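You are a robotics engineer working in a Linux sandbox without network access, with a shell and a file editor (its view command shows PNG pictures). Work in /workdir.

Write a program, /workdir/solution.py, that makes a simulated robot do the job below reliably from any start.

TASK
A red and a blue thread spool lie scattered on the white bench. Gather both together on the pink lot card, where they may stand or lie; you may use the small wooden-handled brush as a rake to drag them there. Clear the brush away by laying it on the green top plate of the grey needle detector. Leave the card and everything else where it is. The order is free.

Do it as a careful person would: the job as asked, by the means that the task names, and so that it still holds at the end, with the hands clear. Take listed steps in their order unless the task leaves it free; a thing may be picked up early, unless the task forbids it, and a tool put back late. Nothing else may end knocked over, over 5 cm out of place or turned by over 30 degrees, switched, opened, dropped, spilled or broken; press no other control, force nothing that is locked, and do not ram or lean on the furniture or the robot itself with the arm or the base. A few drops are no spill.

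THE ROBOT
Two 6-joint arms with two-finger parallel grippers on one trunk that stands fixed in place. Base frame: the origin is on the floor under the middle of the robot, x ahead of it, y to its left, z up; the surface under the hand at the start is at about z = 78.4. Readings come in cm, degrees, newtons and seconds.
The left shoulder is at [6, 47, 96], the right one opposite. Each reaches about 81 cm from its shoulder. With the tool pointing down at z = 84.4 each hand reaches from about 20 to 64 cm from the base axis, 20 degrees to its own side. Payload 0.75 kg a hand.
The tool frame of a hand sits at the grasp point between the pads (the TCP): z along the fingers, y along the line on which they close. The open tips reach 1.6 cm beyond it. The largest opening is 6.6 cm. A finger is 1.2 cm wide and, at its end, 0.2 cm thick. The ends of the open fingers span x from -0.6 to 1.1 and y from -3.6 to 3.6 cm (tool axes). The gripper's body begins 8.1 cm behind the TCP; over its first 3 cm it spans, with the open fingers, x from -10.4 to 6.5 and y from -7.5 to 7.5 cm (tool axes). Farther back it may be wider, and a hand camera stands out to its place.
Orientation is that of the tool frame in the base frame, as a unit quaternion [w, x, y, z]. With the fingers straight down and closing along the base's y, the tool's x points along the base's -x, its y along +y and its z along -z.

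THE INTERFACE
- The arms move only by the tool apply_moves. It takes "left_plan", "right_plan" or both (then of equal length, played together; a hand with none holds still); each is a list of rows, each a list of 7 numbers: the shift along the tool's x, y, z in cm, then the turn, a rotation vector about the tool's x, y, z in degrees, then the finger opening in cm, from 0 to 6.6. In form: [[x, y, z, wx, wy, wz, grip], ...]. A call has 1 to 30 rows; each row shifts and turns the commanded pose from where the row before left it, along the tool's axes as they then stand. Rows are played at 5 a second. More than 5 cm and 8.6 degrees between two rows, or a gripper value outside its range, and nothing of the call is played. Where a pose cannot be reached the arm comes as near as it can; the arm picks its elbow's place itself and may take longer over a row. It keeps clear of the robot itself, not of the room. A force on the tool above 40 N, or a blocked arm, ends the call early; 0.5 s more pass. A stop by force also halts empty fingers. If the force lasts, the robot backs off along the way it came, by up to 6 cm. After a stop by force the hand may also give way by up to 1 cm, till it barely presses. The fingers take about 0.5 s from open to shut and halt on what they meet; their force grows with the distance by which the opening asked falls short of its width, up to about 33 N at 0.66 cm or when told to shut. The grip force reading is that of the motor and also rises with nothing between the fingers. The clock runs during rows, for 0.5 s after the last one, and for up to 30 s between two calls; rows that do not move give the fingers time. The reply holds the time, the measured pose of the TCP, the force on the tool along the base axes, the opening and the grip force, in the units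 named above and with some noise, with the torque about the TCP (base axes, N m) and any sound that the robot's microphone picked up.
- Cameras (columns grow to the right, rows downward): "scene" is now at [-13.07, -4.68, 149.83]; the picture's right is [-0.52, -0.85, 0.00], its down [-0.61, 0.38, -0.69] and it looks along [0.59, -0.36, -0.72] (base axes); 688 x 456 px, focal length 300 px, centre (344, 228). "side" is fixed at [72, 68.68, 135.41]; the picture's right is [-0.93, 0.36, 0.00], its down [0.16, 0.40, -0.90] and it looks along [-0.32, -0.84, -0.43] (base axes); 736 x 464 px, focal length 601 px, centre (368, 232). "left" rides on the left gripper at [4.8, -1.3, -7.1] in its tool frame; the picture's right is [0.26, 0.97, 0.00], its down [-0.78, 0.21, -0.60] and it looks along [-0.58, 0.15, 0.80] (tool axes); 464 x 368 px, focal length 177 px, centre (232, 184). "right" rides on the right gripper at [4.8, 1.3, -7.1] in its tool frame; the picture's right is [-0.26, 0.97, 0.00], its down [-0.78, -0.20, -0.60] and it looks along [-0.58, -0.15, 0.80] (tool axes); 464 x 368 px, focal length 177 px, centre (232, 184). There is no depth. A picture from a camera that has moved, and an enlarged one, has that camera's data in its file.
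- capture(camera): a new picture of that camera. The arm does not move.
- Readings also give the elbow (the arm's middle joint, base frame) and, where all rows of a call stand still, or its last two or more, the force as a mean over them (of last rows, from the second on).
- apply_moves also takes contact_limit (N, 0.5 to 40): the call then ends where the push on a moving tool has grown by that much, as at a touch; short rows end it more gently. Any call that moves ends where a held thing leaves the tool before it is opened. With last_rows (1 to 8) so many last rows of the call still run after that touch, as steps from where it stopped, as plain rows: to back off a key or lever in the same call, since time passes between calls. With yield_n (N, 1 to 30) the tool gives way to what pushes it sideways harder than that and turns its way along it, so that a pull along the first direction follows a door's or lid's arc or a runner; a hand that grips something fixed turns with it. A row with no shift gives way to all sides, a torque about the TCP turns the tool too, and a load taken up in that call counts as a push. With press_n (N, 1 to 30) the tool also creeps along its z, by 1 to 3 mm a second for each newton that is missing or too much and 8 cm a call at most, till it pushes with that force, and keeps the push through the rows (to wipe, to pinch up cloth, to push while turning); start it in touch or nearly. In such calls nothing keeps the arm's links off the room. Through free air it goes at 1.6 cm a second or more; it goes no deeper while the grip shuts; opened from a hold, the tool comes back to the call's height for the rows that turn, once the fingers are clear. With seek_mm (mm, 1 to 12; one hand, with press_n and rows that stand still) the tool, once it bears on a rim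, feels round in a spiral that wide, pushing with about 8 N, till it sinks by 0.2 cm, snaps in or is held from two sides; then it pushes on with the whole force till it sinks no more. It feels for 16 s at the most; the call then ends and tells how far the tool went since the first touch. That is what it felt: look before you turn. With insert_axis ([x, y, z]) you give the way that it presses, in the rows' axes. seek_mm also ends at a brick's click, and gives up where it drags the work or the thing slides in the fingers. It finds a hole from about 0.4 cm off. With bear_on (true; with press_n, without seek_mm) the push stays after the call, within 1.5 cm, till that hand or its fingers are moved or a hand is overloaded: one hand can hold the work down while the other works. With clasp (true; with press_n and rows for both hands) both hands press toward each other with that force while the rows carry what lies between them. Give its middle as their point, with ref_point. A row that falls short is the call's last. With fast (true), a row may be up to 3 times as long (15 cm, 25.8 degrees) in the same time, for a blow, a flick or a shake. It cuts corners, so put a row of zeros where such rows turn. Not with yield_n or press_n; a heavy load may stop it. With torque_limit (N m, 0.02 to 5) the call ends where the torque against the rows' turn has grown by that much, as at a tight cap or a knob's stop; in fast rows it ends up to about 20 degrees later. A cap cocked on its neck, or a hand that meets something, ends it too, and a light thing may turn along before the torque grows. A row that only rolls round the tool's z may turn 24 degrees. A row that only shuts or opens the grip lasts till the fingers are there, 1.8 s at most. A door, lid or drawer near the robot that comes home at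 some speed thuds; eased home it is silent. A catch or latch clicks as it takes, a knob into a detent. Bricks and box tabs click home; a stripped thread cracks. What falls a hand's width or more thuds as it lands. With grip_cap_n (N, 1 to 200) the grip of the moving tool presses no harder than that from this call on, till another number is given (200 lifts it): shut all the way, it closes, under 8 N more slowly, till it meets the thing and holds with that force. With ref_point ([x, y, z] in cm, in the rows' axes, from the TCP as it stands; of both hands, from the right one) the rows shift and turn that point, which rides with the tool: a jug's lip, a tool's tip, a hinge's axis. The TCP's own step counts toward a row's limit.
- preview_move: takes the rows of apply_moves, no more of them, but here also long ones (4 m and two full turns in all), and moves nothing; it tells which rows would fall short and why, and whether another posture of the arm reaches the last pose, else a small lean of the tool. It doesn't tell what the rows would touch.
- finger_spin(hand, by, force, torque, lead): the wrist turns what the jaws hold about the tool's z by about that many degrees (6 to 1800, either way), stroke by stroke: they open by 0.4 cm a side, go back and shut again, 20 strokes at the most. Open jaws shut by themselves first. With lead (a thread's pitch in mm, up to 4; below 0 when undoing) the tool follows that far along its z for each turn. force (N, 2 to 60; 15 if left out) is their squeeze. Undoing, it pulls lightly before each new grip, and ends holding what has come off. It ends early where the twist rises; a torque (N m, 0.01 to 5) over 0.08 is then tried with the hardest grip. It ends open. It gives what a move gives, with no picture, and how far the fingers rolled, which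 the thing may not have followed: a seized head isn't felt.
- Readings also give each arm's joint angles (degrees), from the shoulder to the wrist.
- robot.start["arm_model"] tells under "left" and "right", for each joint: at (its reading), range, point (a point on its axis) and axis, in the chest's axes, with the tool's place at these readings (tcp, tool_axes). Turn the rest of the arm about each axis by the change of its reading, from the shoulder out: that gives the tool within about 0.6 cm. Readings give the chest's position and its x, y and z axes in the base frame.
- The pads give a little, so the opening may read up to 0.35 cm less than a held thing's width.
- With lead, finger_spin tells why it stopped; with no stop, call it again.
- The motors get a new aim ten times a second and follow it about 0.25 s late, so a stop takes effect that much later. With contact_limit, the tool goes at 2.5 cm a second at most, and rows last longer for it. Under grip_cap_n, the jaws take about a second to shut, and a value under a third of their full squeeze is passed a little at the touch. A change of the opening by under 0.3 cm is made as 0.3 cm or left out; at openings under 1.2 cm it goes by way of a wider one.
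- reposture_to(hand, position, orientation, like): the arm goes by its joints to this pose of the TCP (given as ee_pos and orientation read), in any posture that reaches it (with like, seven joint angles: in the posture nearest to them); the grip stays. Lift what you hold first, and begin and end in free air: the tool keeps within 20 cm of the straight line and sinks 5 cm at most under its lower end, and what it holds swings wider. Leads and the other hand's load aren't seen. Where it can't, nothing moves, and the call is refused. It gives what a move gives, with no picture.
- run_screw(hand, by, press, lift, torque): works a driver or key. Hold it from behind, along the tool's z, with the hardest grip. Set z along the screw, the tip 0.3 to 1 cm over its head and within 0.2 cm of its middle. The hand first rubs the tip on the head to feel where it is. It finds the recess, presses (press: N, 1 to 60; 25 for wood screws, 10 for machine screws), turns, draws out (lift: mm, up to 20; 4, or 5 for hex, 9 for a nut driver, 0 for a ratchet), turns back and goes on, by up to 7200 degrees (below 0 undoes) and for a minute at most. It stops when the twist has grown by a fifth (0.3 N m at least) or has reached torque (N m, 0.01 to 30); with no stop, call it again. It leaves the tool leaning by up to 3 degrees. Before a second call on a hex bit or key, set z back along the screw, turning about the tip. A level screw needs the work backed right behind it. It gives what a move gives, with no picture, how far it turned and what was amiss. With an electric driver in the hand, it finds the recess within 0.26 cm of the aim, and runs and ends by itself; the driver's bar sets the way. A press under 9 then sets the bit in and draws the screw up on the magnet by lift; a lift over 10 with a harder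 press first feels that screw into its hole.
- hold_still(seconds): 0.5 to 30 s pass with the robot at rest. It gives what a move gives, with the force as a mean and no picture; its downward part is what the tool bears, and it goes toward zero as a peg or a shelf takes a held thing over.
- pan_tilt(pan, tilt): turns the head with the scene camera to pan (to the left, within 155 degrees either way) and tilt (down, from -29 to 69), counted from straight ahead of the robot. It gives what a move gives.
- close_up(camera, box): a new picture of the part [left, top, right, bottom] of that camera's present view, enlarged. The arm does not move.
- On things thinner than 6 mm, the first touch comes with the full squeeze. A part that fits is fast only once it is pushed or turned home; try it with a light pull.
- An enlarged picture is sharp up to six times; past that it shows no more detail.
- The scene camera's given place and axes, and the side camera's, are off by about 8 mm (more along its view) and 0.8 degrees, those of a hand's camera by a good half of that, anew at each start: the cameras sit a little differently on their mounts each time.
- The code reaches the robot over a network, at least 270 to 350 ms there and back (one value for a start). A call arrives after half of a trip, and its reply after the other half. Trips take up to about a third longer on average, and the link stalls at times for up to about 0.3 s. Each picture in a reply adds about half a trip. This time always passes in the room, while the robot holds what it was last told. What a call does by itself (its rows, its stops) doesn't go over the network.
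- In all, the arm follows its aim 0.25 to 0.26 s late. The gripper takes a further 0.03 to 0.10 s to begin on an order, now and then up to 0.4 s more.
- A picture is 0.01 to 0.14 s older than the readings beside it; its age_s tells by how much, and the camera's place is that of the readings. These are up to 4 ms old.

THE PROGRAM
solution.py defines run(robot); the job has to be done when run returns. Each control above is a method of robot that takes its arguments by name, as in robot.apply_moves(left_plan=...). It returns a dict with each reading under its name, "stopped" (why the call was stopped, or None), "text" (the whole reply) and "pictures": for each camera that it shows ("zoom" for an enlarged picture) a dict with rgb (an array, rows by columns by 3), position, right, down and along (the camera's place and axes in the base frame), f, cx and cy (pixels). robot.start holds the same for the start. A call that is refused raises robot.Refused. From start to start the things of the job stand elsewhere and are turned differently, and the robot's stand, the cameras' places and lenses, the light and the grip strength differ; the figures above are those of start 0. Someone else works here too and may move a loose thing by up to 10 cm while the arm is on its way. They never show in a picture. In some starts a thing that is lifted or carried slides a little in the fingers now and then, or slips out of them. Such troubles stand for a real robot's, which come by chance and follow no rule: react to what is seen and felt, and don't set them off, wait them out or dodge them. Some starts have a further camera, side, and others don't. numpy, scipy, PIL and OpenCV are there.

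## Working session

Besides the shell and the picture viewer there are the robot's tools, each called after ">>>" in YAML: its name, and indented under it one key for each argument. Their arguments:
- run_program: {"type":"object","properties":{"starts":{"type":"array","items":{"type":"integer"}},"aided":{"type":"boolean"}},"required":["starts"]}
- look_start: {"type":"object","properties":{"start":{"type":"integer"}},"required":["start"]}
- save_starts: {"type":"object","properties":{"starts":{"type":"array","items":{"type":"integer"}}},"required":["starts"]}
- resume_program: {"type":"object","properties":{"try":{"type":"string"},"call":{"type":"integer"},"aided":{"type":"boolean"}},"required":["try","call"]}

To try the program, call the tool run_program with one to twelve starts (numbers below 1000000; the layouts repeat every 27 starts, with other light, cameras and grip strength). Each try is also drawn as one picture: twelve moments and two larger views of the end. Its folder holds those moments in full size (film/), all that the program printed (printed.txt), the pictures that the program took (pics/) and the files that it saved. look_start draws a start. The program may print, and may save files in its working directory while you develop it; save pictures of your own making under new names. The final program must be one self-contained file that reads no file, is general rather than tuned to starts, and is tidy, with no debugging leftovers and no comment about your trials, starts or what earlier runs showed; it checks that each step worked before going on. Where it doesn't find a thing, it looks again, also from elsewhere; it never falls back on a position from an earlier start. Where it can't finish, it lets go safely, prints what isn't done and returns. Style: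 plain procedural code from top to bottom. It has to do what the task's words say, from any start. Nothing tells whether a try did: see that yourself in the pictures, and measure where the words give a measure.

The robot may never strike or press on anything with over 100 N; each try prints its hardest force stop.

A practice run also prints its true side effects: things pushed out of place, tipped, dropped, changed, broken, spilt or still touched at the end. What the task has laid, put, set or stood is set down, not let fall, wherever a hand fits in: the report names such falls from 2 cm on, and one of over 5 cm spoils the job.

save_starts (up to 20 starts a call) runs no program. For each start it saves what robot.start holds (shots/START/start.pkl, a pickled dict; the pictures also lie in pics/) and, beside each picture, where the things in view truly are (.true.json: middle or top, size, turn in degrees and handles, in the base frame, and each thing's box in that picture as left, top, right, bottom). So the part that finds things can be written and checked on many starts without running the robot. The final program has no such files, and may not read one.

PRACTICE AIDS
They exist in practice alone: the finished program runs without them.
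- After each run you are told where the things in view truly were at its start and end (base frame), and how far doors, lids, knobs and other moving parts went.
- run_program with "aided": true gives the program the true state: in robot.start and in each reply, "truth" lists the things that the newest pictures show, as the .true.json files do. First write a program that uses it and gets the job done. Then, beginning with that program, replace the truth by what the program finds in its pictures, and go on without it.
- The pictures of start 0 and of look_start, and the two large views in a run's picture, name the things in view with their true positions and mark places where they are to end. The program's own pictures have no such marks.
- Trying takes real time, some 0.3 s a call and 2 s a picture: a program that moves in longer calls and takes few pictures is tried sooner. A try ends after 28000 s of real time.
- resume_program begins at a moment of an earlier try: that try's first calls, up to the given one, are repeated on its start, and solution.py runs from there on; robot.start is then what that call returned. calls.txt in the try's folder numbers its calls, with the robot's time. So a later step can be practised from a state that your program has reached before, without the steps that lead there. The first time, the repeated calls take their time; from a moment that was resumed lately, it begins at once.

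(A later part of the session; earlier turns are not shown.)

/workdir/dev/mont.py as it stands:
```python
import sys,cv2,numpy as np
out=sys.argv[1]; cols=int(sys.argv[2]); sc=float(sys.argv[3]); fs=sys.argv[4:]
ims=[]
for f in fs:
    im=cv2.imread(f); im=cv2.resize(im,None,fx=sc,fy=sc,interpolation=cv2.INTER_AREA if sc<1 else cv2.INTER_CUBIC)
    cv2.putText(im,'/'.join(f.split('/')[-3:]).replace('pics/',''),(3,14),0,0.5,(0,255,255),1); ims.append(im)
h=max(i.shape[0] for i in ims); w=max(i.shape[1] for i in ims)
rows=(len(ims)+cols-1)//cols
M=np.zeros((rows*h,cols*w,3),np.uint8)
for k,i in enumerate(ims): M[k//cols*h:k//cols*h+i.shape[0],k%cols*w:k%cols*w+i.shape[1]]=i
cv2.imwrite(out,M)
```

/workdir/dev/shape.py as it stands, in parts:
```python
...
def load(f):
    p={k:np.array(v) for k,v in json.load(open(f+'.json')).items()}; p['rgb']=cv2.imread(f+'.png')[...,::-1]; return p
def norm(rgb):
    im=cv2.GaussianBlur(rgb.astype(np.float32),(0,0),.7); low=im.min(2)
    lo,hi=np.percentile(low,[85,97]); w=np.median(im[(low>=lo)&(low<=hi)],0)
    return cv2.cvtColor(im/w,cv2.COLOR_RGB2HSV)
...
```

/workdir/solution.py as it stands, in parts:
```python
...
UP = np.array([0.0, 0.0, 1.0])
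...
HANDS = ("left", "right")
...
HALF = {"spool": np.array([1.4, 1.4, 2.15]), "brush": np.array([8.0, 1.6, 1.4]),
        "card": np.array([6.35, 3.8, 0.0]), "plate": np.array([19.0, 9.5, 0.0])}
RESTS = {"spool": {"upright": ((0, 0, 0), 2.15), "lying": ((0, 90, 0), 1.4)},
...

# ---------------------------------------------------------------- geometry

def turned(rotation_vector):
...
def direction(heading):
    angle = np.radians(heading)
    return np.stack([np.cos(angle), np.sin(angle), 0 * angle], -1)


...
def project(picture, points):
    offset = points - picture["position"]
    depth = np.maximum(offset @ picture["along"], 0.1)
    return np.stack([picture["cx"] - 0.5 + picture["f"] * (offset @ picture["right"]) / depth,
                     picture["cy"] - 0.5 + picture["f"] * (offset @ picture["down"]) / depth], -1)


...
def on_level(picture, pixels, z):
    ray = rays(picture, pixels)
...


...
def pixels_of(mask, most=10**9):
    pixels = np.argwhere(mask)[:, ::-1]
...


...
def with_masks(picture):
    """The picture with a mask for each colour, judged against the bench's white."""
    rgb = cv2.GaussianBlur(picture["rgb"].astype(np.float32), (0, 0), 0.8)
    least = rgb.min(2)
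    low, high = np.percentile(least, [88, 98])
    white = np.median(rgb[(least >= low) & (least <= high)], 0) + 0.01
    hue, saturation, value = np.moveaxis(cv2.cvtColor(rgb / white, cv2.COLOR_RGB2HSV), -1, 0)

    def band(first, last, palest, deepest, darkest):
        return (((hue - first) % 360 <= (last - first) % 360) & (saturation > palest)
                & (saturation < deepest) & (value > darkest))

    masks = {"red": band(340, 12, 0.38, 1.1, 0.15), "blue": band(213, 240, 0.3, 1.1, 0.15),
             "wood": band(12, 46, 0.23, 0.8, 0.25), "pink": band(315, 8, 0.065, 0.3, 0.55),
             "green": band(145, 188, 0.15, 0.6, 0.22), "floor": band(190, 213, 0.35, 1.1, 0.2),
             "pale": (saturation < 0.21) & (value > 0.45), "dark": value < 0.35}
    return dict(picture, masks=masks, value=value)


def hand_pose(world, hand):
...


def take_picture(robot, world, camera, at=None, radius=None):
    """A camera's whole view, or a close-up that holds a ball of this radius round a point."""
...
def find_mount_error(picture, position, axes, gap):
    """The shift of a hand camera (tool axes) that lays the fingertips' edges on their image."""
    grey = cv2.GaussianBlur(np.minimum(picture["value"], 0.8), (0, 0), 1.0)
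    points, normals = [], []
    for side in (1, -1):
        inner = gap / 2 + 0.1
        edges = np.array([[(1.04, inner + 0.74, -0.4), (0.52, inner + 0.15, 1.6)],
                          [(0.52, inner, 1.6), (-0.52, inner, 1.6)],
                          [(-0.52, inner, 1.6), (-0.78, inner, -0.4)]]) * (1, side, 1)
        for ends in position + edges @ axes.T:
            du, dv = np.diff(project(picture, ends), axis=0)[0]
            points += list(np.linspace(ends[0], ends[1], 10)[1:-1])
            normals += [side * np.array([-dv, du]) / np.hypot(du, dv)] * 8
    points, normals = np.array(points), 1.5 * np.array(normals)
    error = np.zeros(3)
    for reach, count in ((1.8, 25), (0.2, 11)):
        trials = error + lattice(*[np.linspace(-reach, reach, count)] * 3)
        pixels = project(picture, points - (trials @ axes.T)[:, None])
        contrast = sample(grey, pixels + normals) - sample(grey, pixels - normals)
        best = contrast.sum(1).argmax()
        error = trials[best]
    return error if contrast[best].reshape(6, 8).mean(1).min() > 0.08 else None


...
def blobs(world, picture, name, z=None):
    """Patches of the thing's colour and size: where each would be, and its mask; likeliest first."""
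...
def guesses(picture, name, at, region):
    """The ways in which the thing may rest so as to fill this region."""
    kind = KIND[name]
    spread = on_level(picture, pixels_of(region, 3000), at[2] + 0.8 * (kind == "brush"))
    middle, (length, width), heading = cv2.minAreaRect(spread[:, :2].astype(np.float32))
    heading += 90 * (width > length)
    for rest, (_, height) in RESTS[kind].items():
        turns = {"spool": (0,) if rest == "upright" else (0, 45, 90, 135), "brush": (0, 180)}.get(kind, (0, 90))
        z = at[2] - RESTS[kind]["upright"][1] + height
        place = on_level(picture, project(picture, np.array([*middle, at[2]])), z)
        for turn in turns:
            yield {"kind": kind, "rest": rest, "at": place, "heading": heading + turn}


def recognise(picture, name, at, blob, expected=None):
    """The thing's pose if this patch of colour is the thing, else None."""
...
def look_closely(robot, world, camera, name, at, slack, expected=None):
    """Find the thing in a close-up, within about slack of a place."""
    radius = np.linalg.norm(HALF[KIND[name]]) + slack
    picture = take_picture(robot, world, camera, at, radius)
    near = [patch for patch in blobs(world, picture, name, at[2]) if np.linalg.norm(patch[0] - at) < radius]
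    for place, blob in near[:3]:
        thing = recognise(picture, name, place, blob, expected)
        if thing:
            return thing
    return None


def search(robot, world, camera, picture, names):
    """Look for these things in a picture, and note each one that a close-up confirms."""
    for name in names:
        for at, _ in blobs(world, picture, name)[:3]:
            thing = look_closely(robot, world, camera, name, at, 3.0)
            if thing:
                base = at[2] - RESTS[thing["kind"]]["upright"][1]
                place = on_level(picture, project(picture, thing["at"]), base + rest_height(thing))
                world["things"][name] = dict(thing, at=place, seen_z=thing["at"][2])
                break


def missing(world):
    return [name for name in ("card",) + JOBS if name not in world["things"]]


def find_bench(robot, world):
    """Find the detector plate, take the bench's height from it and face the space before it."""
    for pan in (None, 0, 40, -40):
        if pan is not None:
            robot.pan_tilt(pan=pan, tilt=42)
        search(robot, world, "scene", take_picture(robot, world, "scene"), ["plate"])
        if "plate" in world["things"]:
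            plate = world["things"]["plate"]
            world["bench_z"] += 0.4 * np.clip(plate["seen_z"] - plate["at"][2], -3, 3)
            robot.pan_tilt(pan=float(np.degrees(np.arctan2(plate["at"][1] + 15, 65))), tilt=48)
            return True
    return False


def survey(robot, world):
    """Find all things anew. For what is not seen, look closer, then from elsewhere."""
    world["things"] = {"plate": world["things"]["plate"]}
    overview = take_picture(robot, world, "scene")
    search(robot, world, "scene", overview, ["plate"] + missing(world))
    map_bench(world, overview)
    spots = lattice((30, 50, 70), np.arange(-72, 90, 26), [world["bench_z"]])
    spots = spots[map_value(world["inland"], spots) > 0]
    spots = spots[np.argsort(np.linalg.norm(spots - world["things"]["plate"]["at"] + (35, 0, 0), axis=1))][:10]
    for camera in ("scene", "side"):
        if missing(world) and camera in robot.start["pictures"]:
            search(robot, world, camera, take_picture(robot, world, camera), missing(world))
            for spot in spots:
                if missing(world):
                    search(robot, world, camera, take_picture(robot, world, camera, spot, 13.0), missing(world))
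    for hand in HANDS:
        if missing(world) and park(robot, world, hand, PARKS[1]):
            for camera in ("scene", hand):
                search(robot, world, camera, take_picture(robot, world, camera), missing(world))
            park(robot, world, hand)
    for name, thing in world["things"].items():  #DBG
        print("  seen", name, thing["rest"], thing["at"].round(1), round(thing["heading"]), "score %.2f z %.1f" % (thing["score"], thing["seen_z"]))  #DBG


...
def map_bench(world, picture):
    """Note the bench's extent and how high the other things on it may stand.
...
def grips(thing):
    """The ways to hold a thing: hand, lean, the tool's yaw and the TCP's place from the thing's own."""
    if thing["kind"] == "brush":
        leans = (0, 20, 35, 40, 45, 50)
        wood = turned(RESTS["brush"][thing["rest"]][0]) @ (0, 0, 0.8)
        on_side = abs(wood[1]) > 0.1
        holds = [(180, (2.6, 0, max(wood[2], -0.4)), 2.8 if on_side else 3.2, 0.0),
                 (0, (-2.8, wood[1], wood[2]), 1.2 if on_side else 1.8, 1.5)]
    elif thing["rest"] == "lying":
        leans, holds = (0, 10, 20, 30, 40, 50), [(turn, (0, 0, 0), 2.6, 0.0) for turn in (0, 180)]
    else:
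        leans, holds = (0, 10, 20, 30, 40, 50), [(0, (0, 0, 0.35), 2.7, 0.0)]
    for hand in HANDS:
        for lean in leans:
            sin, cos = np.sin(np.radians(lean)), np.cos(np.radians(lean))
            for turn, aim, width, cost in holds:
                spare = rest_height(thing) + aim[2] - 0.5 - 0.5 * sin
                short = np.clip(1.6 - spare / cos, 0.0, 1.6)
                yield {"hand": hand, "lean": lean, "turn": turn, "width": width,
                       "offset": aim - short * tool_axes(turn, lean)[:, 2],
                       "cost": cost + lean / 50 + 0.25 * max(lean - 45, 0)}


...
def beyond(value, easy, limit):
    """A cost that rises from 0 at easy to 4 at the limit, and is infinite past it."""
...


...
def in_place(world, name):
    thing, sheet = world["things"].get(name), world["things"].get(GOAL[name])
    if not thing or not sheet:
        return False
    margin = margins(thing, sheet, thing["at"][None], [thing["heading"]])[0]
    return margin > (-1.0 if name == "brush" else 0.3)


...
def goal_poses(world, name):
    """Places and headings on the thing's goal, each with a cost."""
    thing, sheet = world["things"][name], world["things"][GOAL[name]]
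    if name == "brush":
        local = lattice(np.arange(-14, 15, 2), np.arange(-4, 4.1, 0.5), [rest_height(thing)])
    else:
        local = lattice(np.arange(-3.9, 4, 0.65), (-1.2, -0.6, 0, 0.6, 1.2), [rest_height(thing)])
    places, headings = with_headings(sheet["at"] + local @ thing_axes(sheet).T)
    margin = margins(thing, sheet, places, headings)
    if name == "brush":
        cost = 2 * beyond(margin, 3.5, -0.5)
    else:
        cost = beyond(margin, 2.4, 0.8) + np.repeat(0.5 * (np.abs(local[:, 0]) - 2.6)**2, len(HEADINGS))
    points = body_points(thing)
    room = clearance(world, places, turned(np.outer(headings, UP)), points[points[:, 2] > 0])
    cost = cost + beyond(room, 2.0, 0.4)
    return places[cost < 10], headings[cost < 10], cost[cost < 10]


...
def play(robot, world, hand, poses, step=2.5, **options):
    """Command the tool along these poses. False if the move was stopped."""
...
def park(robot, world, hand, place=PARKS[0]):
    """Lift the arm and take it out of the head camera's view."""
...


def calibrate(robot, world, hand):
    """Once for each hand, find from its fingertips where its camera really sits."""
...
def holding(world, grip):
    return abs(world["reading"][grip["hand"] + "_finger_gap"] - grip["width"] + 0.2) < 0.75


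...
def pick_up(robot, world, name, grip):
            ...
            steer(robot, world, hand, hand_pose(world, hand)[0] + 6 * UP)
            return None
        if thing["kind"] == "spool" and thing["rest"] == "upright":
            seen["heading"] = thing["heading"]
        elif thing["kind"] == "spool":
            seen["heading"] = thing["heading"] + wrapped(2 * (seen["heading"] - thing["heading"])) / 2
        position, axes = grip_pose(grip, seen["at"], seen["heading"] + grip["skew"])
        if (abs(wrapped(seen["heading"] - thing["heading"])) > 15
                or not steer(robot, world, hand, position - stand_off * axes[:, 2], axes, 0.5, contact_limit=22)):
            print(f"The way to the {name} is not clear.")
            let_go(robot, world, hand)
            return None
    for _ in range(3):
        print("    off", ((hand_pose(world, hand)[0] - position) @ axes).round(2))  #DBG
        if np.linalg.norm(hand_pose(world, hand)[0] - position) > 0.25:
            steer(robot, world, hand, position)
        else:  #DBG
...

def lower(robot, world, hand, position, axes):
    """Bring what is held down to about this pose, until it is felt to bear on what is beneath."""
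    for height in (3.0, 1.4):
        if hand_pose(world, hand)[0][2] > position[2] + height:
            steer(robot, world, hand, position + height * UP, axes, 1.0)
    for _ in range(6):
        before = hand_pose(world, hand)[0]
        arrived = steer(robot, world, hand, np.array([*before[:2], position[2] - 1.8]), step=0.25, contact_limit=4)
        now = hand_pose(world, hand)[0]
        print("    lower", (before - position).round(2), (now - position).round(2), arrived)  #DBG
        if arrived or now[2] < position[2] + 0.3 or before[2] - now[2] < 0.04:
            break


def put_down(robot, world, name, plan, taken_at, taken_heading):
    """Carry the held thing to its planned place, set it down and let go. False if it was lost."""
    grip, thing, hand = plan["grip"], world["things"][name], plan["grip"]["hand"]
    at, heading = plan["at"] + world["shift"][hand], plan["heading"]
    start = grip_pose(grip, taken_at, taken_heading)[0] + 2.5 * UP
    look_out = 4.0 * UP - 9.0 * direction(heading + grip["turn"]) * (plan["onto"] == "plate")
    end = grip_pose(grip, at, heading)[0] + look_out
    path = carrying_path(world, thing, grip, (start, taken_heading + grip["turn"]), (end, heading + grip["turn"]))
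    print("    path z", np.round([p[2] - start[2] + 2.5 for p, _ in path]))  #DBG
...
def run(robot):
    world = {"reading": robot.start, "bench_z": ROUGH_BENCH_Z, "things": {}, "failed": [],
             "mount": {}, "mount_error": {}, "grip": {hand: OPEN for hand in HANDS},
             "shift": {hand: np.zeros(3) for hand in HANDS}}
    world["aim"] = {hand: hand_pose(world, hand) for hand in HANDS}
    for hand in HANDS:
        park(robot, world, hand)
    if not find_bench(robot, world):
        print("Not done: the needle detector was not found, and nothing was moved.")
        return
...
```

View /tmp/m.png

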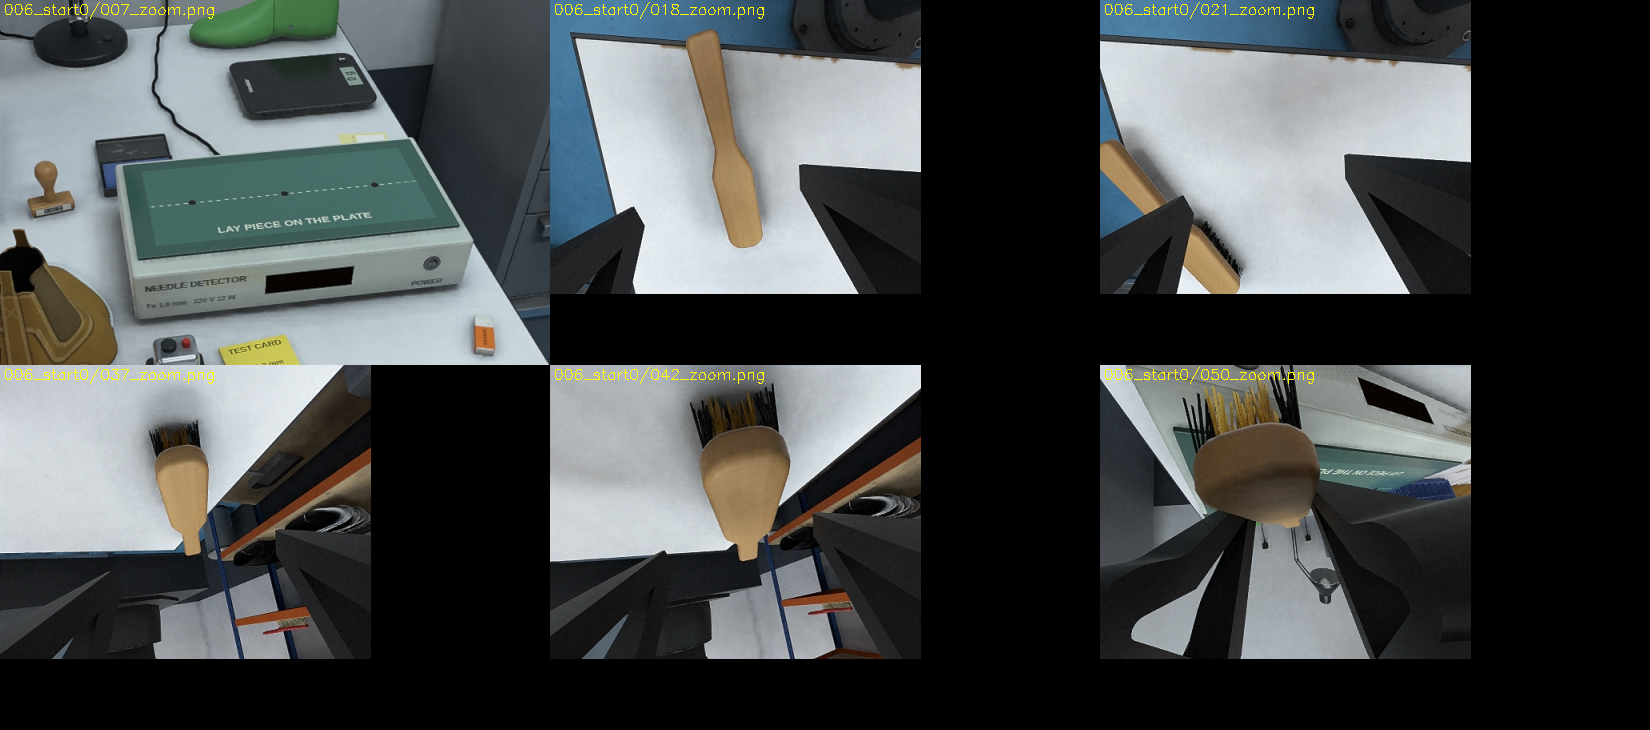

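```bash
cd /workdir && python3 - <<'E'
import re
s=open('solution.py').read()
L=[]
for l in s.split('\n'):
    if l.rstrip().endswith('#DBG'): l=l.replace('print(','dbg(',1)
    L.append(l)
s='\n'.join(L)
s=s.replace('''# ---------------------------------------------------------------- geometry
''','''def dbg(*a):  #DBG
    with open("log.txt", "a") as f:  #DBG
        f.write(" ".join(str(x) for x in a).replace("np.float64", "").replace("array", "") + "\\n")  #DBG
np.set_printoptions(suppress=True, linewidth=200)  #DBG
def print(*a):  #DBG
    dbg(*a)  #DBG
def tru(world, name, near):  #DBG
    c = [t for t in world["reading"].get("truth", []) if t["name"] == {"brush": "suede brush"}.get(name, "thread spool") and "centre" in t]  #DBG
    return min(c, key=lambda t: np.linalg.norm(t["centre"] - near)) if c else None  #DBG
# ---------------------------------------------------------------- geometry
''')
s=s.replace('"plate": np.array([19.0, 9.5, 0.0])','"plate": np.array([20.0, 10.0, 0.0])')
s=s.replace('margin > (-1.0 if name','margin > (-0.5 if name').replace('2 * beyond(margin, 3.5, -0.5)','2 * beyond(margin, 4.0, 0.0)')
s=s.replace('inner = gap / 2 + 0.1','inner = gap / 2 + 0.03')
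s=s.replace(', axes, 0.5, contact_limit=22)):',', axes, 0.7)):')
open('solution.py','w').write(s)
open('dev/v1.py','w').write(s)
a=s.index('def lower('); b=s.index('def put_down(')
s=s[:a]+'''def lower(robot, world, hand, position, axes, name):
    z0 = world["aim"][hand][0][2]
    slow = 0
    for k in range(32):
        before = hand_pose(world, hand)[0]
        aim, aim_axes = world["aim"][hand]
        play(robot, world, hand, [(aim - 0.4 * UP, aim_axes)])
        now = hand_pose(world, hand)[0]
        r = world["reading"]
        if k == 0: world["reading"] = robot.capture(camera=hand)
        t = tru(world, name, now)
        dbg("     step cmd %.1f" % (world["aim"][hand][0][2] - position[2]), (now - position).round(2), "d %.2f" % (before[2] - now[2]), r[hand + "_wrist_force"], r[hand + "_torque"], r[hand + "_finger_gap"], t and (t["centre"], t.get("tilt")))
        slow += now[2] < position[2] + 1.5 and before[2] - now[2] < 0.2
        if slow >= 4: break


'''+s[b:]
s=s.replace('lower(robot, world, hand, position, axes)\n    let_go','lower(robot, world, hand, position, axes, name)\n    let_go')
open('solution.py','w').write(s)
E
grep -n "truth" dev/*.py | head -5; python3 -c "
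import json;print(json.load(open('shots/0/pics/000_scene.true.json'))['things'][:2])"
```

```text
dev/reach.py:3:from summ import truth
dev/reach.py:6:    T=truth(s); pl=[t for t in T if t['name']=='detector plate'][0]; b=[t for t in T if t['name']=='suede brush'][0]
dev/summ.py:3:def truth(s):
dev/summ.py:14:    for t in truth(s):
dev/t_plate.py:3:from summ import truth
[{'name': 'thread spool', 'centre': [42.3, 7.4, 80.5], 'size': [2.8, 2.8, 4.3], 'yaw': 151.0, 'tilt': 0, 'foot_top_z': [78.4, 82.7], 'box': [190, 286, 206, 304]}, {'name': 'lot card', 'top': [40.5, -7.4, 78.4], 'size': [12.0, 7.0], 'yaw': -76.0}]
```

>>> run_program:
  starts: [0,3]
  aided: true

```text
start 0: the program crashed; ended at 119 s after 93 calls; force stops 0; side effects: spool is still touched; picture: runs/007_start0/film.png
truly, at the start (base frame, cm): thread spool middle [42.3, 7.4, 80.5], turned 151.0 degrees; lot card top [40.5, -7.4, 78.4], turned -76.0 degrees; thread spool middle [29.5, 3.2, 80.5], turned -90.0 degrees; suede brush middle [30.3, -40.7, 79.8], turned 19.0 degrees; detector plate top [77.0, -24.6, 86.5], turned -90.0 degrees; lot card middle [40.5, -7.4, 78.4], turned -73.0 degrees; count key middle [54.8, -6.8, 83.5], slid to -0.0 (shut 0.0, open 0.5); zero key middle [54.9, -8.8, 83.5], slid to -0.0 (shut 0.0, open 0.5); single boot upper from beside the counter middle [60.6, 8.2, 85.0]; tally counter middle [54.8, -7.6, 80.8], turned -89.0 degrees; eraser middle [55.3, -45.1, 79.0], turned -19.0 degrees; detector power key middle [64.3, -40.7, 83.3], slid to -0.0 (shut 0.0, open 0.2); detector test card middle [56.1, -17.5, 78.6], turned -83.0 degrees; single boot upper from before the crate middle [59.6, 28.0, 85.0]
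truly, at the end (base frame, cm): thread spool middle [42.3, 7.4, 80.5], turned 151.0 degrees; lot card top [40.5, -7.4, 78.4], turned -76.0 degrees; thread spool middle [40.0, -4.6, 85.3], turned -100.0 degrees; suede brush middle [30.3, -40.5, 79.8], turned 16.0 degrees; detector plate top [77.0, -24.6, 86.5], turned -90.0 degrees; lot card middle [40.5, -7.4, 78.4], turned -73.0 degrees; count key middle [54.8, -6.8, 83.5], slid to -0.0 (shut 0.0, open 0.5); zero key middle [54.9, -8.8, 83.5], slid to -0.0 (shut 0.0, open 0.5); tally counter middle [54.8, -7.6, 80.8], turned -89.0 degrees; detector test card middle [56.1, -17.5, 78.6], turned -83.0 degrees; single boot upper from beside the counter middle [60.6, 8.2, 85.0]; single boot upper from before the crate middle [59.6, 28.0, 85.0]; needle detector middle [76.2, -24.6, 82.5], turned -90.0 degrees; eraser middle [55.3, -45.1, 79.0], turned -19.0 degrees
truly, parts that move: count key slides from 0 (shut) to 5 (open) mm: -0 at the start, -0 to -0 on the way, -0 at the end; zero key slides from 0 (shut) to 5 (open) mm: -0 at the start, -0 to -0 on the way, -0 at the end; detector power key slides from 0 (shut) to 2 (open) mm: -0 at the start, -0 to -0 on the way, -0 at the end
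Traceback (most recent call last):
  File "solution.py", line 921, in run
    if not (taken and put_down(robot, world, name, plan, *taken)):
                      ~~~~~~~~^^^^^^^^^^^^^^^^^^^^^^^^^^^^^^^^^^
  File "solution.py", line 890, in put_down
    lower(robot, world, hand, position, axes, name)
    ~~~~~^^^^^^^^^^^^^^^^^^^^^^^^^^^^^^^^^^^^^^^^^^
  File "solution.py", line 846, in lower
    before = hand_pose(world, hand)[0]
             ~~~~~~~~~^^^^^^^^^^^^^
  File "solution.py", line 210, in hand_pose
    w, x, y, z = world["reading"][hand + "_orientation"]
                 ~~~~~~~~~~~~~~~~^^^^^^^^^^^^^^^^^^^^^^^
KeyError: 'right_orientation'

start 3: the program crashed; ended at 146 s after 115 calls; force stops 0; side effects: spool is still touched; picture: runs/007_start3/film.png
truly, at the start (base frame, cm): thread spool middle [29.4, 56.4, 80.3], turned -43.0 degrees; lot card top [46.2, 35.3, 78.3], turned 99.0 degrees; thread spool middle [36.0, 50.8, 80.3], turned -15.0 degrees; suede brush middle [46.1, 10.5, 79.6], turned -29.0 degrees; detector plate top [78.3, 28.5, 86.3], turned -83.0 degrees; lot card middle [46.2, 35.3, 78.2], turned 102.0 degrees; zero key middle [55.1, 43.8, 83.3], slid to -0.0 (shut 0.0, open 0.5); count key middle [54.9, 45.8, 83.3], slid to -0.0 (shut 0.0, open 0.5); tally counter middle [55.0, 45.0, 80.6], turned -83.0 degrees; eraser middle [58.8, 7.7, 78.8], turned -13.0 degrees; detector test card middle [57.1, 35.2, 78.4], turned -77.0 degrees; detector power key middle [67.5, 11.2, 83.1], slid to -0.0 (shut 0.0, open 0.2); single boot upper from beside the counter middle [59.3, 61.2, 84.8]
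truly, at the end (base frame, cm): thread spool middle [29.4, 56.4, 80.3], turned -43.0 degrees; lot card top [46.2, 35.3, 78.3], turned 99.0 degrees; thread spool middle [45.9, 37.6, 85.3], turned -26.0 degrees; suede brush middle [46.7, 11.1, 79.6], turned -34.0 degrees; detector plate top [78.3, 28.5, 86.3], turned -83.0 degrees; lot card middle [46.2, 35.3, 78.2], turned 102.0 degrees; zero key middle [55.1, 43.8, 83.3], slid to -0.0 (shut 0.0, open 0.5); count key middle [54.9, 45.8, 83.3], slid to -0.0 (shut 0.0, open 0.5); tally counter middle [55.0, 45.0, 80.6], turned -83.0 degrees; detector test card middle [57.1, 35.2, 78.4], turned -77.0 degrees; single boot upper from beside the counter middle [59.3, 61.2, 84.8]; needle detector middle [77.5, 28.4, 82.3], turned -83.0 degrees; eraser middle [58.8, 7.7, 78.8], turned -13.0 degrees; detector power key middle [67.5, 11.2, 83.1], slid to -0.0 (shut 0.0, open 0.2)
truly, parts that move: zero key slides from 0 (shut) to 5 (open) mm: -0 at the start, -0 to -0 on the way, -0 at the end; count key slides from 0 (shut) to 5 (open) mm: -0 at the start, -0 to -0 on the way, -0 at the end; detector power key slides from 0 (shut) to 2 (open) mm: -0 at the start, -0 to -0 on the way, -0 at the end
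Traceback (most recent call last):
  File "solution.py", line 921, in run
    if not (taken and put_down(robot, world, name, plan, *taken)):
                      ~~~~~~~~^^^^^^^^^^^^^^^^^^^^^^^^^^^^^^^^^^
  File "solution.py", line 890, in put_down
    lower(robot, world, hand, position, axes, name)
    ~~~~~^^^^^^^^^^^^^^^^^^^^^^^^^^^^^^^^^^^^^^^^^^
  File "solution.py", line 846, in lower
    before = hand_pose(world, hand)[0]
             ~~~~~~~~~^^^^^^^^^^^^^
  File "solution.py", line 210, in hand_pose
    w, x, y, z = world["reading"][hand + "_orientation"]
                 ~~~~~~~~~~~~~~~~^^^^^^^^^^^^^^^^^^^^^^^
KeyError: 'left_orientation'
```

```bash
cd /workdir && grep -v "  seen" runs/007_start0/log.txt | cut -c1-170| head -24; grep -v "  seen" runs/007_start3/log.txt | cut -c1-170 | head -24
```

```text
Moving the brush onto the bench with the right hand.
    {'hand': 'right', 'lean': 0, 'turn': 0, 'width': 1.8, 'offset': [-2.8, 0.0, 0.8], 'cost': 1.5, 'release': 4.2, 'skew': 0.0} [ 38.  -36.   79.3] -70.0 cost 11.1 t 3.2
    mount [-0.64 -0.15  0.9 ]
    look ('upright', ([ 30.97, -40.13,  79.93]), 17, (0.99)) tcp [ 29.53 -41.62  90.47]
    look ('upright', ([ 30.84, -40.29,  79.93]), 17, (0.99)) tcp [ 28.35 -41.03  87.62]
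    look ('upright', ([ 30.79, -40.38,  79.89]), 17, (0.99)) tcp [ 28.24 -41.04  85.25]
    off [-0.12  0.12  0.  ]
    gap 2.62 shift [-1.19  0.41  0.61] [ 15.   2.   0. 146.  -0.  33.  -1.]
The fingers missed the brush.
Moving the brush onto the bench with the right hand.
    {'hand': 'right', 'lean': 0, 'turn': 0, 'width': 1.8, 'offset': [-2.8, 0.0, 0.8], 'cost': 1.5, 'release': 4.2, 'skew': 0.0} [ 38.  -36.   79.3] 110.0 cost 12.1 t 34.7
    look ('upright', ([ 30.92, -40.01,  80.01]), 16, (1.0)) tcp [ 28.34 -41.    91.05]
    look ('upright', ([ 30.83, -40.11,  79.94]), 15, (1.0)) tcp [ 28.25 -40.77  87.77]
    look ('upright', ([ 30.75, -40.24,  79.88]), 15, (1.0)) tcp [ 28.15 -40.77  85.25]
    off [ 0.01 -0.   -0.11]
    gap 2.62 shift [-1.21  0.41  0.59] [ 15.   1.   0. 146.   0.  33.  -0.]
The fingers missed the brush.
Moving the brush onto the bench with the right hand.
    {'hand': 'right', 'lean': 0, 'turn': 0, 'width': 1.8, 'offset': [-2.8, 0.0, 0.8], 'cost': 1.5, 'release': 4.2, 'skew': 0.0} [ 38.  -36.   79.3] 110.0 cost 13.5 t 63.4
    look ('upright', ([ 30.92, -39.93,  79.99]), 15, (0.99)) tcp [ 28.34 -40.82  91.02]
    look ('upright', ([ 30.82, -40.06,  79.88]), 15, (1.0)) tcp [ 28.34 -40.66  87.71]
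    look ('upright', ([ 30.76, -40.18,  79.9 ]), 15, (1.0)) tcp [ 28.06 -40.77  85.2 ]
    off [-0.05  0.   -0.06]
    gap 2.62 shift [-1.21  0.41  0.61] [ 15.   1.   0. 146.   0.  33.   1.]
Moving the brush onto the plate with the left hand.
    {'hand': 'left', 'lean': 45, 'turn': 0, 'width': 1.2, 'offset': [-3.2, -0.8, 0.4], 'cost': 2.4, 'release': 3.6, 'skew': 0.0} [76.4 40.2 87.7] -40.0 cost 5.5 t 3.6
    mount None
    look ('upright', ([48.64, 11.93, 79.36]), -28, (0.92)) tcp [37.56 16.23 87.18]
The brush is not where it was seen.
Moving the brush onto the plate with the left hand.
    {'hand': 'left', 'lean': 40, 'turn': 0, 'width': 1.8, 'offset': [-2.8, 0.0, 0.8], 'cost': 2.3, 'release': 4.2, 'skew': 0.0} [76.5 40.2 87.5] -30.0 cost 5.9 t 25.5
    mount None
    look ('upright', ([48.26, 11.98, 78.87]), -29, (0.91)) tcp [38.06 15.87 88.21]
    mount None
    look ('upright', ([48.27, 11.75, 79.14]), -28, (0.93)) tcp [41.45 15.94 84.46]
    mount None
    look ('upright', ([48.19, 11.74, 79.22]), -28, (0.94)) tcp [43.28 14.36 83.43]
    off [-0.16  0.01 -0.13]
    gap 2.74 shift [ 2.3  -0.12 -0.2 ] [ 44.  32.   0. 109. -90.  10. 102.]
The fingers missed the brush.
Moving the brush onto the plate with the left hand.
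    {'hand': 'left', 'lean': 50, 'turn': 0, 'width': 1.8, 'offset': [-2.8, 0.0, 0.8], 'cost': 3.8, 'release': 4.2, 'skew': 8.0} [76.4 40.2 87.5] -30.0 cost 7.7 t 60.9
    mount None
    look ('upright', ([49.07, 12.17, 79.8 ]), -34, (0.91)) tcp [39.05 16.28 86.39]
    mount None
    look ('upright', ([49.08, 12.01, 79.81]), -34, (0.91)) tcp [41.63 15.97 85.02]
    mount None
    look ('upright', ([48.97, 11.98, 79.88]), -34, (0.95)) tcp [43.37 14.65 83.44]
```

```bash
cd /workdir && head -5 runs/007_start3/log.txt; P=runs/007_start3/pics; ls $P/*.png | head -20 | tr '\n' ' '; python3 dev/mont.py /tmp/m.png 3 0.8 $(ls $P/*.png | sed -n '7,18p')
```

```text
  seen plate upright [77.7 30.3 86.1] 97 score 1.00 z 85.9
  seen card upright [45.8 36.7 78. ] 102 score 1.00 z 77.8
  seen brush on its right [47.1 12.7 79.6] -26 score 0.69 z 80.3
  seen red spool upright [35.4 52.  80.2] 43 score 0.94 z 79.4
  seen blue spool upright [28.8 57.6 80.2] 50 score 0.93 z 79.3
runs/007_start3/pics/000_left.png runs/007_start3/pics/000_right.png runs/007_start3/pics/000_scene.png runs/007_start3/pics/000_side.png runs/007_start3/pics/003_scene.png runs/007_start3/pics/004_zoom.png runs/007_start3/pics/006_scene.png runs/007_start3/pics/007_zoom.png runs/007_start3/pics/008_zoom.png runs/007_start3/pics/009_zoom.png runs/007_start3/pics/010_zoom.png runs/007_start3/pics/011_zoom.png runs/007_start3/pics/017_left.png runs/007_start3/pics/018_zoom.png runs/007_start3/pics/024_scene.png runs/007_start3/pics/025_zoom.png runs/007_start3/pics/026_zoom.png runs/007_start3/pics/027_zoom.png runs/007_start3/pics/028_zoom.png runs/007_start3/pics/029_scene.png 
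```

View /tmp/m.png

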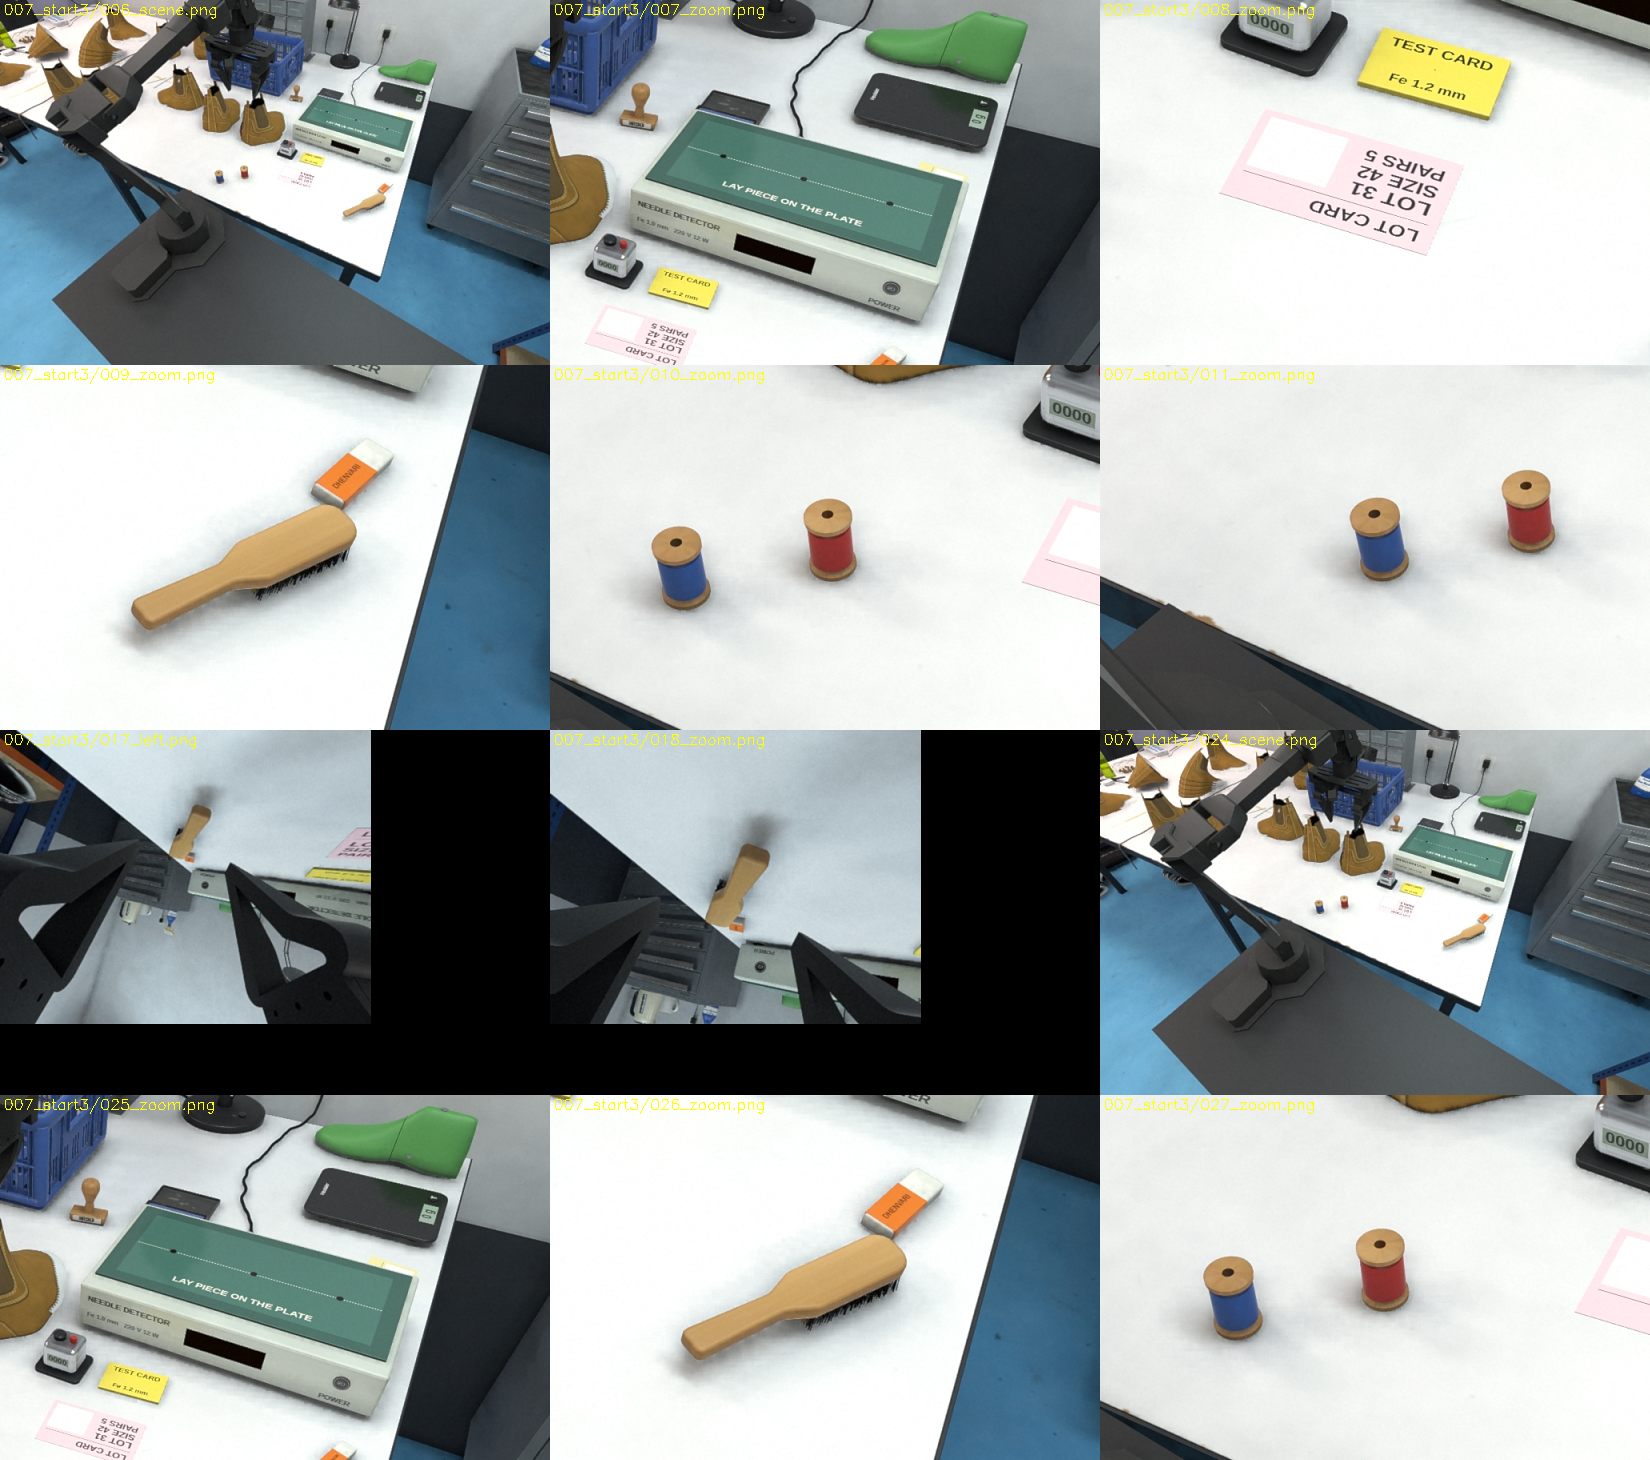

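```bash
cd /workdir && python3 - <<'E'
s=open('solution.py').read()
def rep(a,b,n=1):
    global s
    assert s.count(a)>=1,a
    assert n!=1 or s.count(a)==1,a
    s=s.replace(a,b)
rep('''        if k == 0: world["reading"] = robot.capture(camera=hand)
        t = tru(world, name, now)''','''        if k == 0: robot.capture(camera=hand)
        t = tru(world, name, now)''')
rep('1.2 if on_side else 1.8, 1.5)]','1.8 if on_side else 2.8, 0.5)]')
rep('''    return abs(world["reading"][grip["hand"] + "_finger_gap"] - grip["width"] + 0.2) < 0.75''',
    '''    return abs(world["reading"][grip["hand"] + "_finger_gap"] - grip["width"] + 0.2) < 0.9''')
rep('''"wood": band(12, 46, 0.23, 0.8, 0.25), "pink": band(315, 8, 0.065, 0.3, 0.55),
''','''"wood": band(12, 46, 0.23, 0.8, 0.25) & ~band(12, 30, 0.6, 1.1, 0.75),
             "pink": band(315, 8, 0.065, 0.3, 0.55),
''')
rep('''        place = on_level(picture, project(picture, np.array([*middle, at[2]])), z)
        for turn in turns:
            yield {"kind": kind, "rest": rest, "at": place, "heading": heading + turn}
''','''        place = on_level(picture, project(picture, np.array([*middle, level])), z + level - at[2]) - (level - at[2]) * UP
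        for slide in (0, excess / 2, -excess / 2) if kind == "brush" and abs(excess) > 1.5 else (0,):
            for turn in turns:
                yield {"kind": kind, "rest": rest, "at": place + slide * direction(heading), "heading": heading + turn}
''')
rep('''    spread = on_level(picture, pixels_of(region, 3000), at[2] + 0.8 * (kind == "brush"))
''','''    level = at[2] + 0.8 * (kind == "brush")
    spread = on_level(picture, pixels_of(region, 3000), level)
''')
rep('''    heading += 90 * (width > length)
''','''    heading, excess = heading + 90 * (width > length), max(length, width) - 2 * HALF[kind][0]
''')
rep('''        thing = recognise(picture, name, place, blob, expected)
        if thing:
            return thing
    return None
''','''        thing = recognise(picture, name, place, blob, expected)
        if thing:
            keep(picture, camera, name, at, slack, expected, thing)  #DBG
            return thing
    keep(picture, camera, name, at, slack, expected, None)  #DBG
    return None
''')
rep('''def tru(world''','''def keep(picture, *rest):  #DBG
    import pickle  #DBG
    with open("looks.pkl", "ab") as f:  #DBG
        pickle.dump(({k: v for k, v in picture.items() if k not in ("rgb", "masks", "value")}, int(picture["rgb"].sum()), *rest), f)  #DBG
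def tru(world''')
rep('''        for at, _ in blobs(world, picture, name)[:3]:
''','''        earlier = [world["last_seen"][name]] if name in world["last_seen"] and whole_view else []
        for at in [at for at, _ in blobs(world, picture, name)[:3]] + earlier:
''')
rep('''def search(robot, world, camera, picture, names):
    """Look for these things in a picture, and note each one that a close-up confirms."""
''','''def search(robot, world, camera, names, spot=None):
    """Look for these things in a camera's view, or round a spot; note each that a close-up confirms."""
    picture, whole_view = take_picture(robot, world, camera, spot, 13.0), spot is None
''')
rep('''seen_z=thing["at"][2])
                break
''','''seen_z=thing["at"][2])
                world["last_seen"][name] = np.array([*place[:2], at[2]])
                break
    return picture
''')
rep('search(robot, world, "scene", take_picture(robot, world, "scene"), ["plate"])','search(robot, world, "scene", ["plate"])')
rep('''    overview = take_picture(robot, world, "scene")
    search(robot, world, "scene", overview, ["plate"] + missing(world))
''','''    overview = search(robot, world, "scene", ["plate"] + missing(world))
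''')
rep('search(robot, world, camera, take_picture(robot, world, camera), missing(world))','search(robot, world, camera, missing(world))',2)
rep('search(robot, world, camera, take_picture(robot, world, camera, spot, 13.0), missing(world))','search(robot, world, camera, missing(world), spot)')
rep('''            park(robot, world, hand)
    for name, thing in world["things"].items():  #DBG''','''            park(robot, world, hand)
    map_bench(world, overview)
    for name, thing in world["things"].items():  #DBG''')
rep('"things": {}, "failed": [],','"things": {}, "last_seen": {}, "failed": [],')
rep('''    for hand in HANDS:
        park(robot, world, hand)
    if not find''','''    for hand in HANDS:
        calibrate(robot, world, hand)
        park(robot, world, hand)
        calibrate(robot, world, hand)
    if not find''')
open('solution.py','w').write(s)
E
cat > dev/replay.py <<'E'
import sys,pickle,glob,time; sys.path.insert(0,'.'); sys.path.insert(0,'dev')
import solution as S, numpy as np, cv2
def looks(run):
    pics={}
    for f in sorted(glob.glob(run+'/pics/*zoom.png')):
        im=cv2.imread(f)[...,::-1]; pics[int(im.sum())]=(f,im)
    out=[]
    with open(run+'/looks.pkl','rb') as f:
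        while 1:
            try: e=pickle.load(f)
            except EOFError: break
            if e[1] in pics: out.append((pics[e[1]][0],dict(e[0],rgb=pics[e[1]][1]),*e[2:]))
    return out
def redo(e):
    f,pic,camera,name,at,slack,expected,old=e
    S.take_picture=lambda *a,**k:S.with_masks(pic); S.keep=lambda *a:None
    return S.look_closely(None,{'things':{},'bench_z':78},camera,name,at,slack,expected)
def fmt(t): return t and '%s %s %d %.2f'%(t['rest'],t['at'].round(2),t['heading'],t['score'])
if __name__=='__main__':
    for run in sys.argv[2:]:
        for e in looks(run):
            if e[-1] and e[-1]['score']>float(sys.argv[1]): continue
            t=time.time(); r=redo(e)
            print(e[0][5:],e[2],e[3],'old',fmt(e[-1]),'new',fmt(r),'%.1fs'%(time.time()-t))
E
df -h /workdir | tail -1
```

```text
/dev/vda        252G  1.7G   80G   3% /
```

>>> run_program:
  starts: [0,3]
  aided: true

```text
start 0: the program ran to its end; ended at 254 s after 211 calls; force stops 1, the hardest at 40 N; side effects: none; picture: runs/008_start0/film.png
truly, at the start (base frame, cm): thread spool middle [42.3, 7.4, 80.5], turned 151.0 degrees; lot card top [40.5, -7.4, 78.4], turned -76.0 degrees; thread spool middle [29.5, 3.2, 80.5], turned -90.0 degrees; suede brush middle [30.3, -40.7, 79.8], turned 19.0 degrees; detector plate top [77.0, -24.6, 86.5], turned -90.0 degrees; lot card middle [40.5, -7.4, 78.4], turned -73.0 degrees; count key middle [54.8, -6.8, 83.5], slid to -0.0 (shut 0.0, open 0.5); zero key middle [54.9, -8.8, 83.5], slid to -0.0 (shut 0.0, open 0.5); single boot upper from beside the counter middle [60.6, 8.2, 85.0]; tally counter middle [54.8, -7.6, 80.8], turned -89.0 degrees; eraser middle [55.3, -45.1, 79.0], turned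 -19.0 degrees; detector power key middle [64.3, -40.7, 83.3], slid to -0.0 (shut 0.0, open 0.2); detector test card middle [56.1, -17.5, 78.6], turned -83.0 degrees; single boot upper from before the crate middle [59.6, 28.0, 85.0]
truly, at the end (base frame, cm): thread spool middle [40.5, -10.4, 80.6], turned 172.0 degrees; lot card top [39.4, -8.1, 78.4], turned -77.0 degrees; thread spool middle [39.3, -4.9, 80.6], turned -100.0 degrees; suede brush middle [77.0, -38.6, 88.0], turned -179.0 degrees; detector plate top [77.0, -24.6, 86.5], turned -90.0 degrees
truly, parts that move: count key slides from 0 (shut) to 5 (open) mm: -0 at the start, -0 to -0 on the way, -0 at the end; zero key slides from 0 (shut) to 5 (open) mm: -0 at the start, -0 to -0 on the way, -0 at the end; detector power key slides from 0 (shut) to 2 (open) mm: -0 at the start, -0 to -0 on the way, -0 at the end

start 3: the program ran to its end; ended at 203 s after 158 calls; force stops 0; side effects: none; picture: runs/008_start3/film.png
truly, at the start (base frame, cm): thread spool middle [29.4, 56.4, 80.3], turned -43.0 degrees; lot card top [46.2, 35.3, 78.3], turned 99.0 degrees; thread spool middle [36.0, 50.8, 80.3], turned -15.0 degrees; suede brush middle [46.1, 10.5, 79.6], turned -29.0 degrees; detector plate top [78.3, 28.5, 86.3], turned -83.0 degrees; lot card middle [46.2, 35.3, 78.2], turned 102.0 degrees; zero key middle [55.1, 43.8, 83.3], slid to -0.0 (shut 0.0, open 0.5); count key middle [54.9, 45.8, 83.3], slid to -0.0 (shut 0.0, open 0.5); tally counter middle [55.0, 45.0, 80.6], turned -83.0 degrees; eraser middle [58.8, 7.7, 78.8], turned -13.0 degrees; detector test card middle [57.1, 35.2, 78.4], turned -77.0 degrees; detector power key middle [67.5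, 11.2, 83.1], slid to -0.0 (shut 0.0, open 0.2); single boot upper from beside the counter middle [59.3, 61.2, 84.8]
truly, at the end (base frame, cm): thread spool middle [45.6, 31.3, 80.4], turned -134.0 degrees; lot card top [44.9, 34.4, 78.3], turned 97.0 degrees; thread spool middle [44.9, 36.5, 80.4], turned -27.0 degrees; suede brush middle [77.9, 34.5, 87.8], turned -30.0 degrees; detector plate top [78.3, 28.5, 86.3], turned -83.0 degrees; count key middle [54.9, 45.8, 83.3], slid to -0.0 (shut 0.0, open 0.5); zero key middle [55.1, 43.8, 83.3], slid to -0.0 (shut 0.0, open 0.5); lot card middle [44.9, 34.4, 78.2], turned 100.0 degrees; tally counter middle [55.0, 45.0, 80.6], turned -83.0 degrees
truly, parts that move: zero key slides from 0 (shut) to 5 (open) mm: -0 at the start, -0 to -0 on the way, -0 at the end; count key slides from 0 (shut) to 5 (open) mm: -0 at the start, -0 to -0 on the way, -0 at the end; detector power key slides from 0 (shut) to 2 (open) mm: -0 at the start, -0 to -0 on the way, -0 at the end
```

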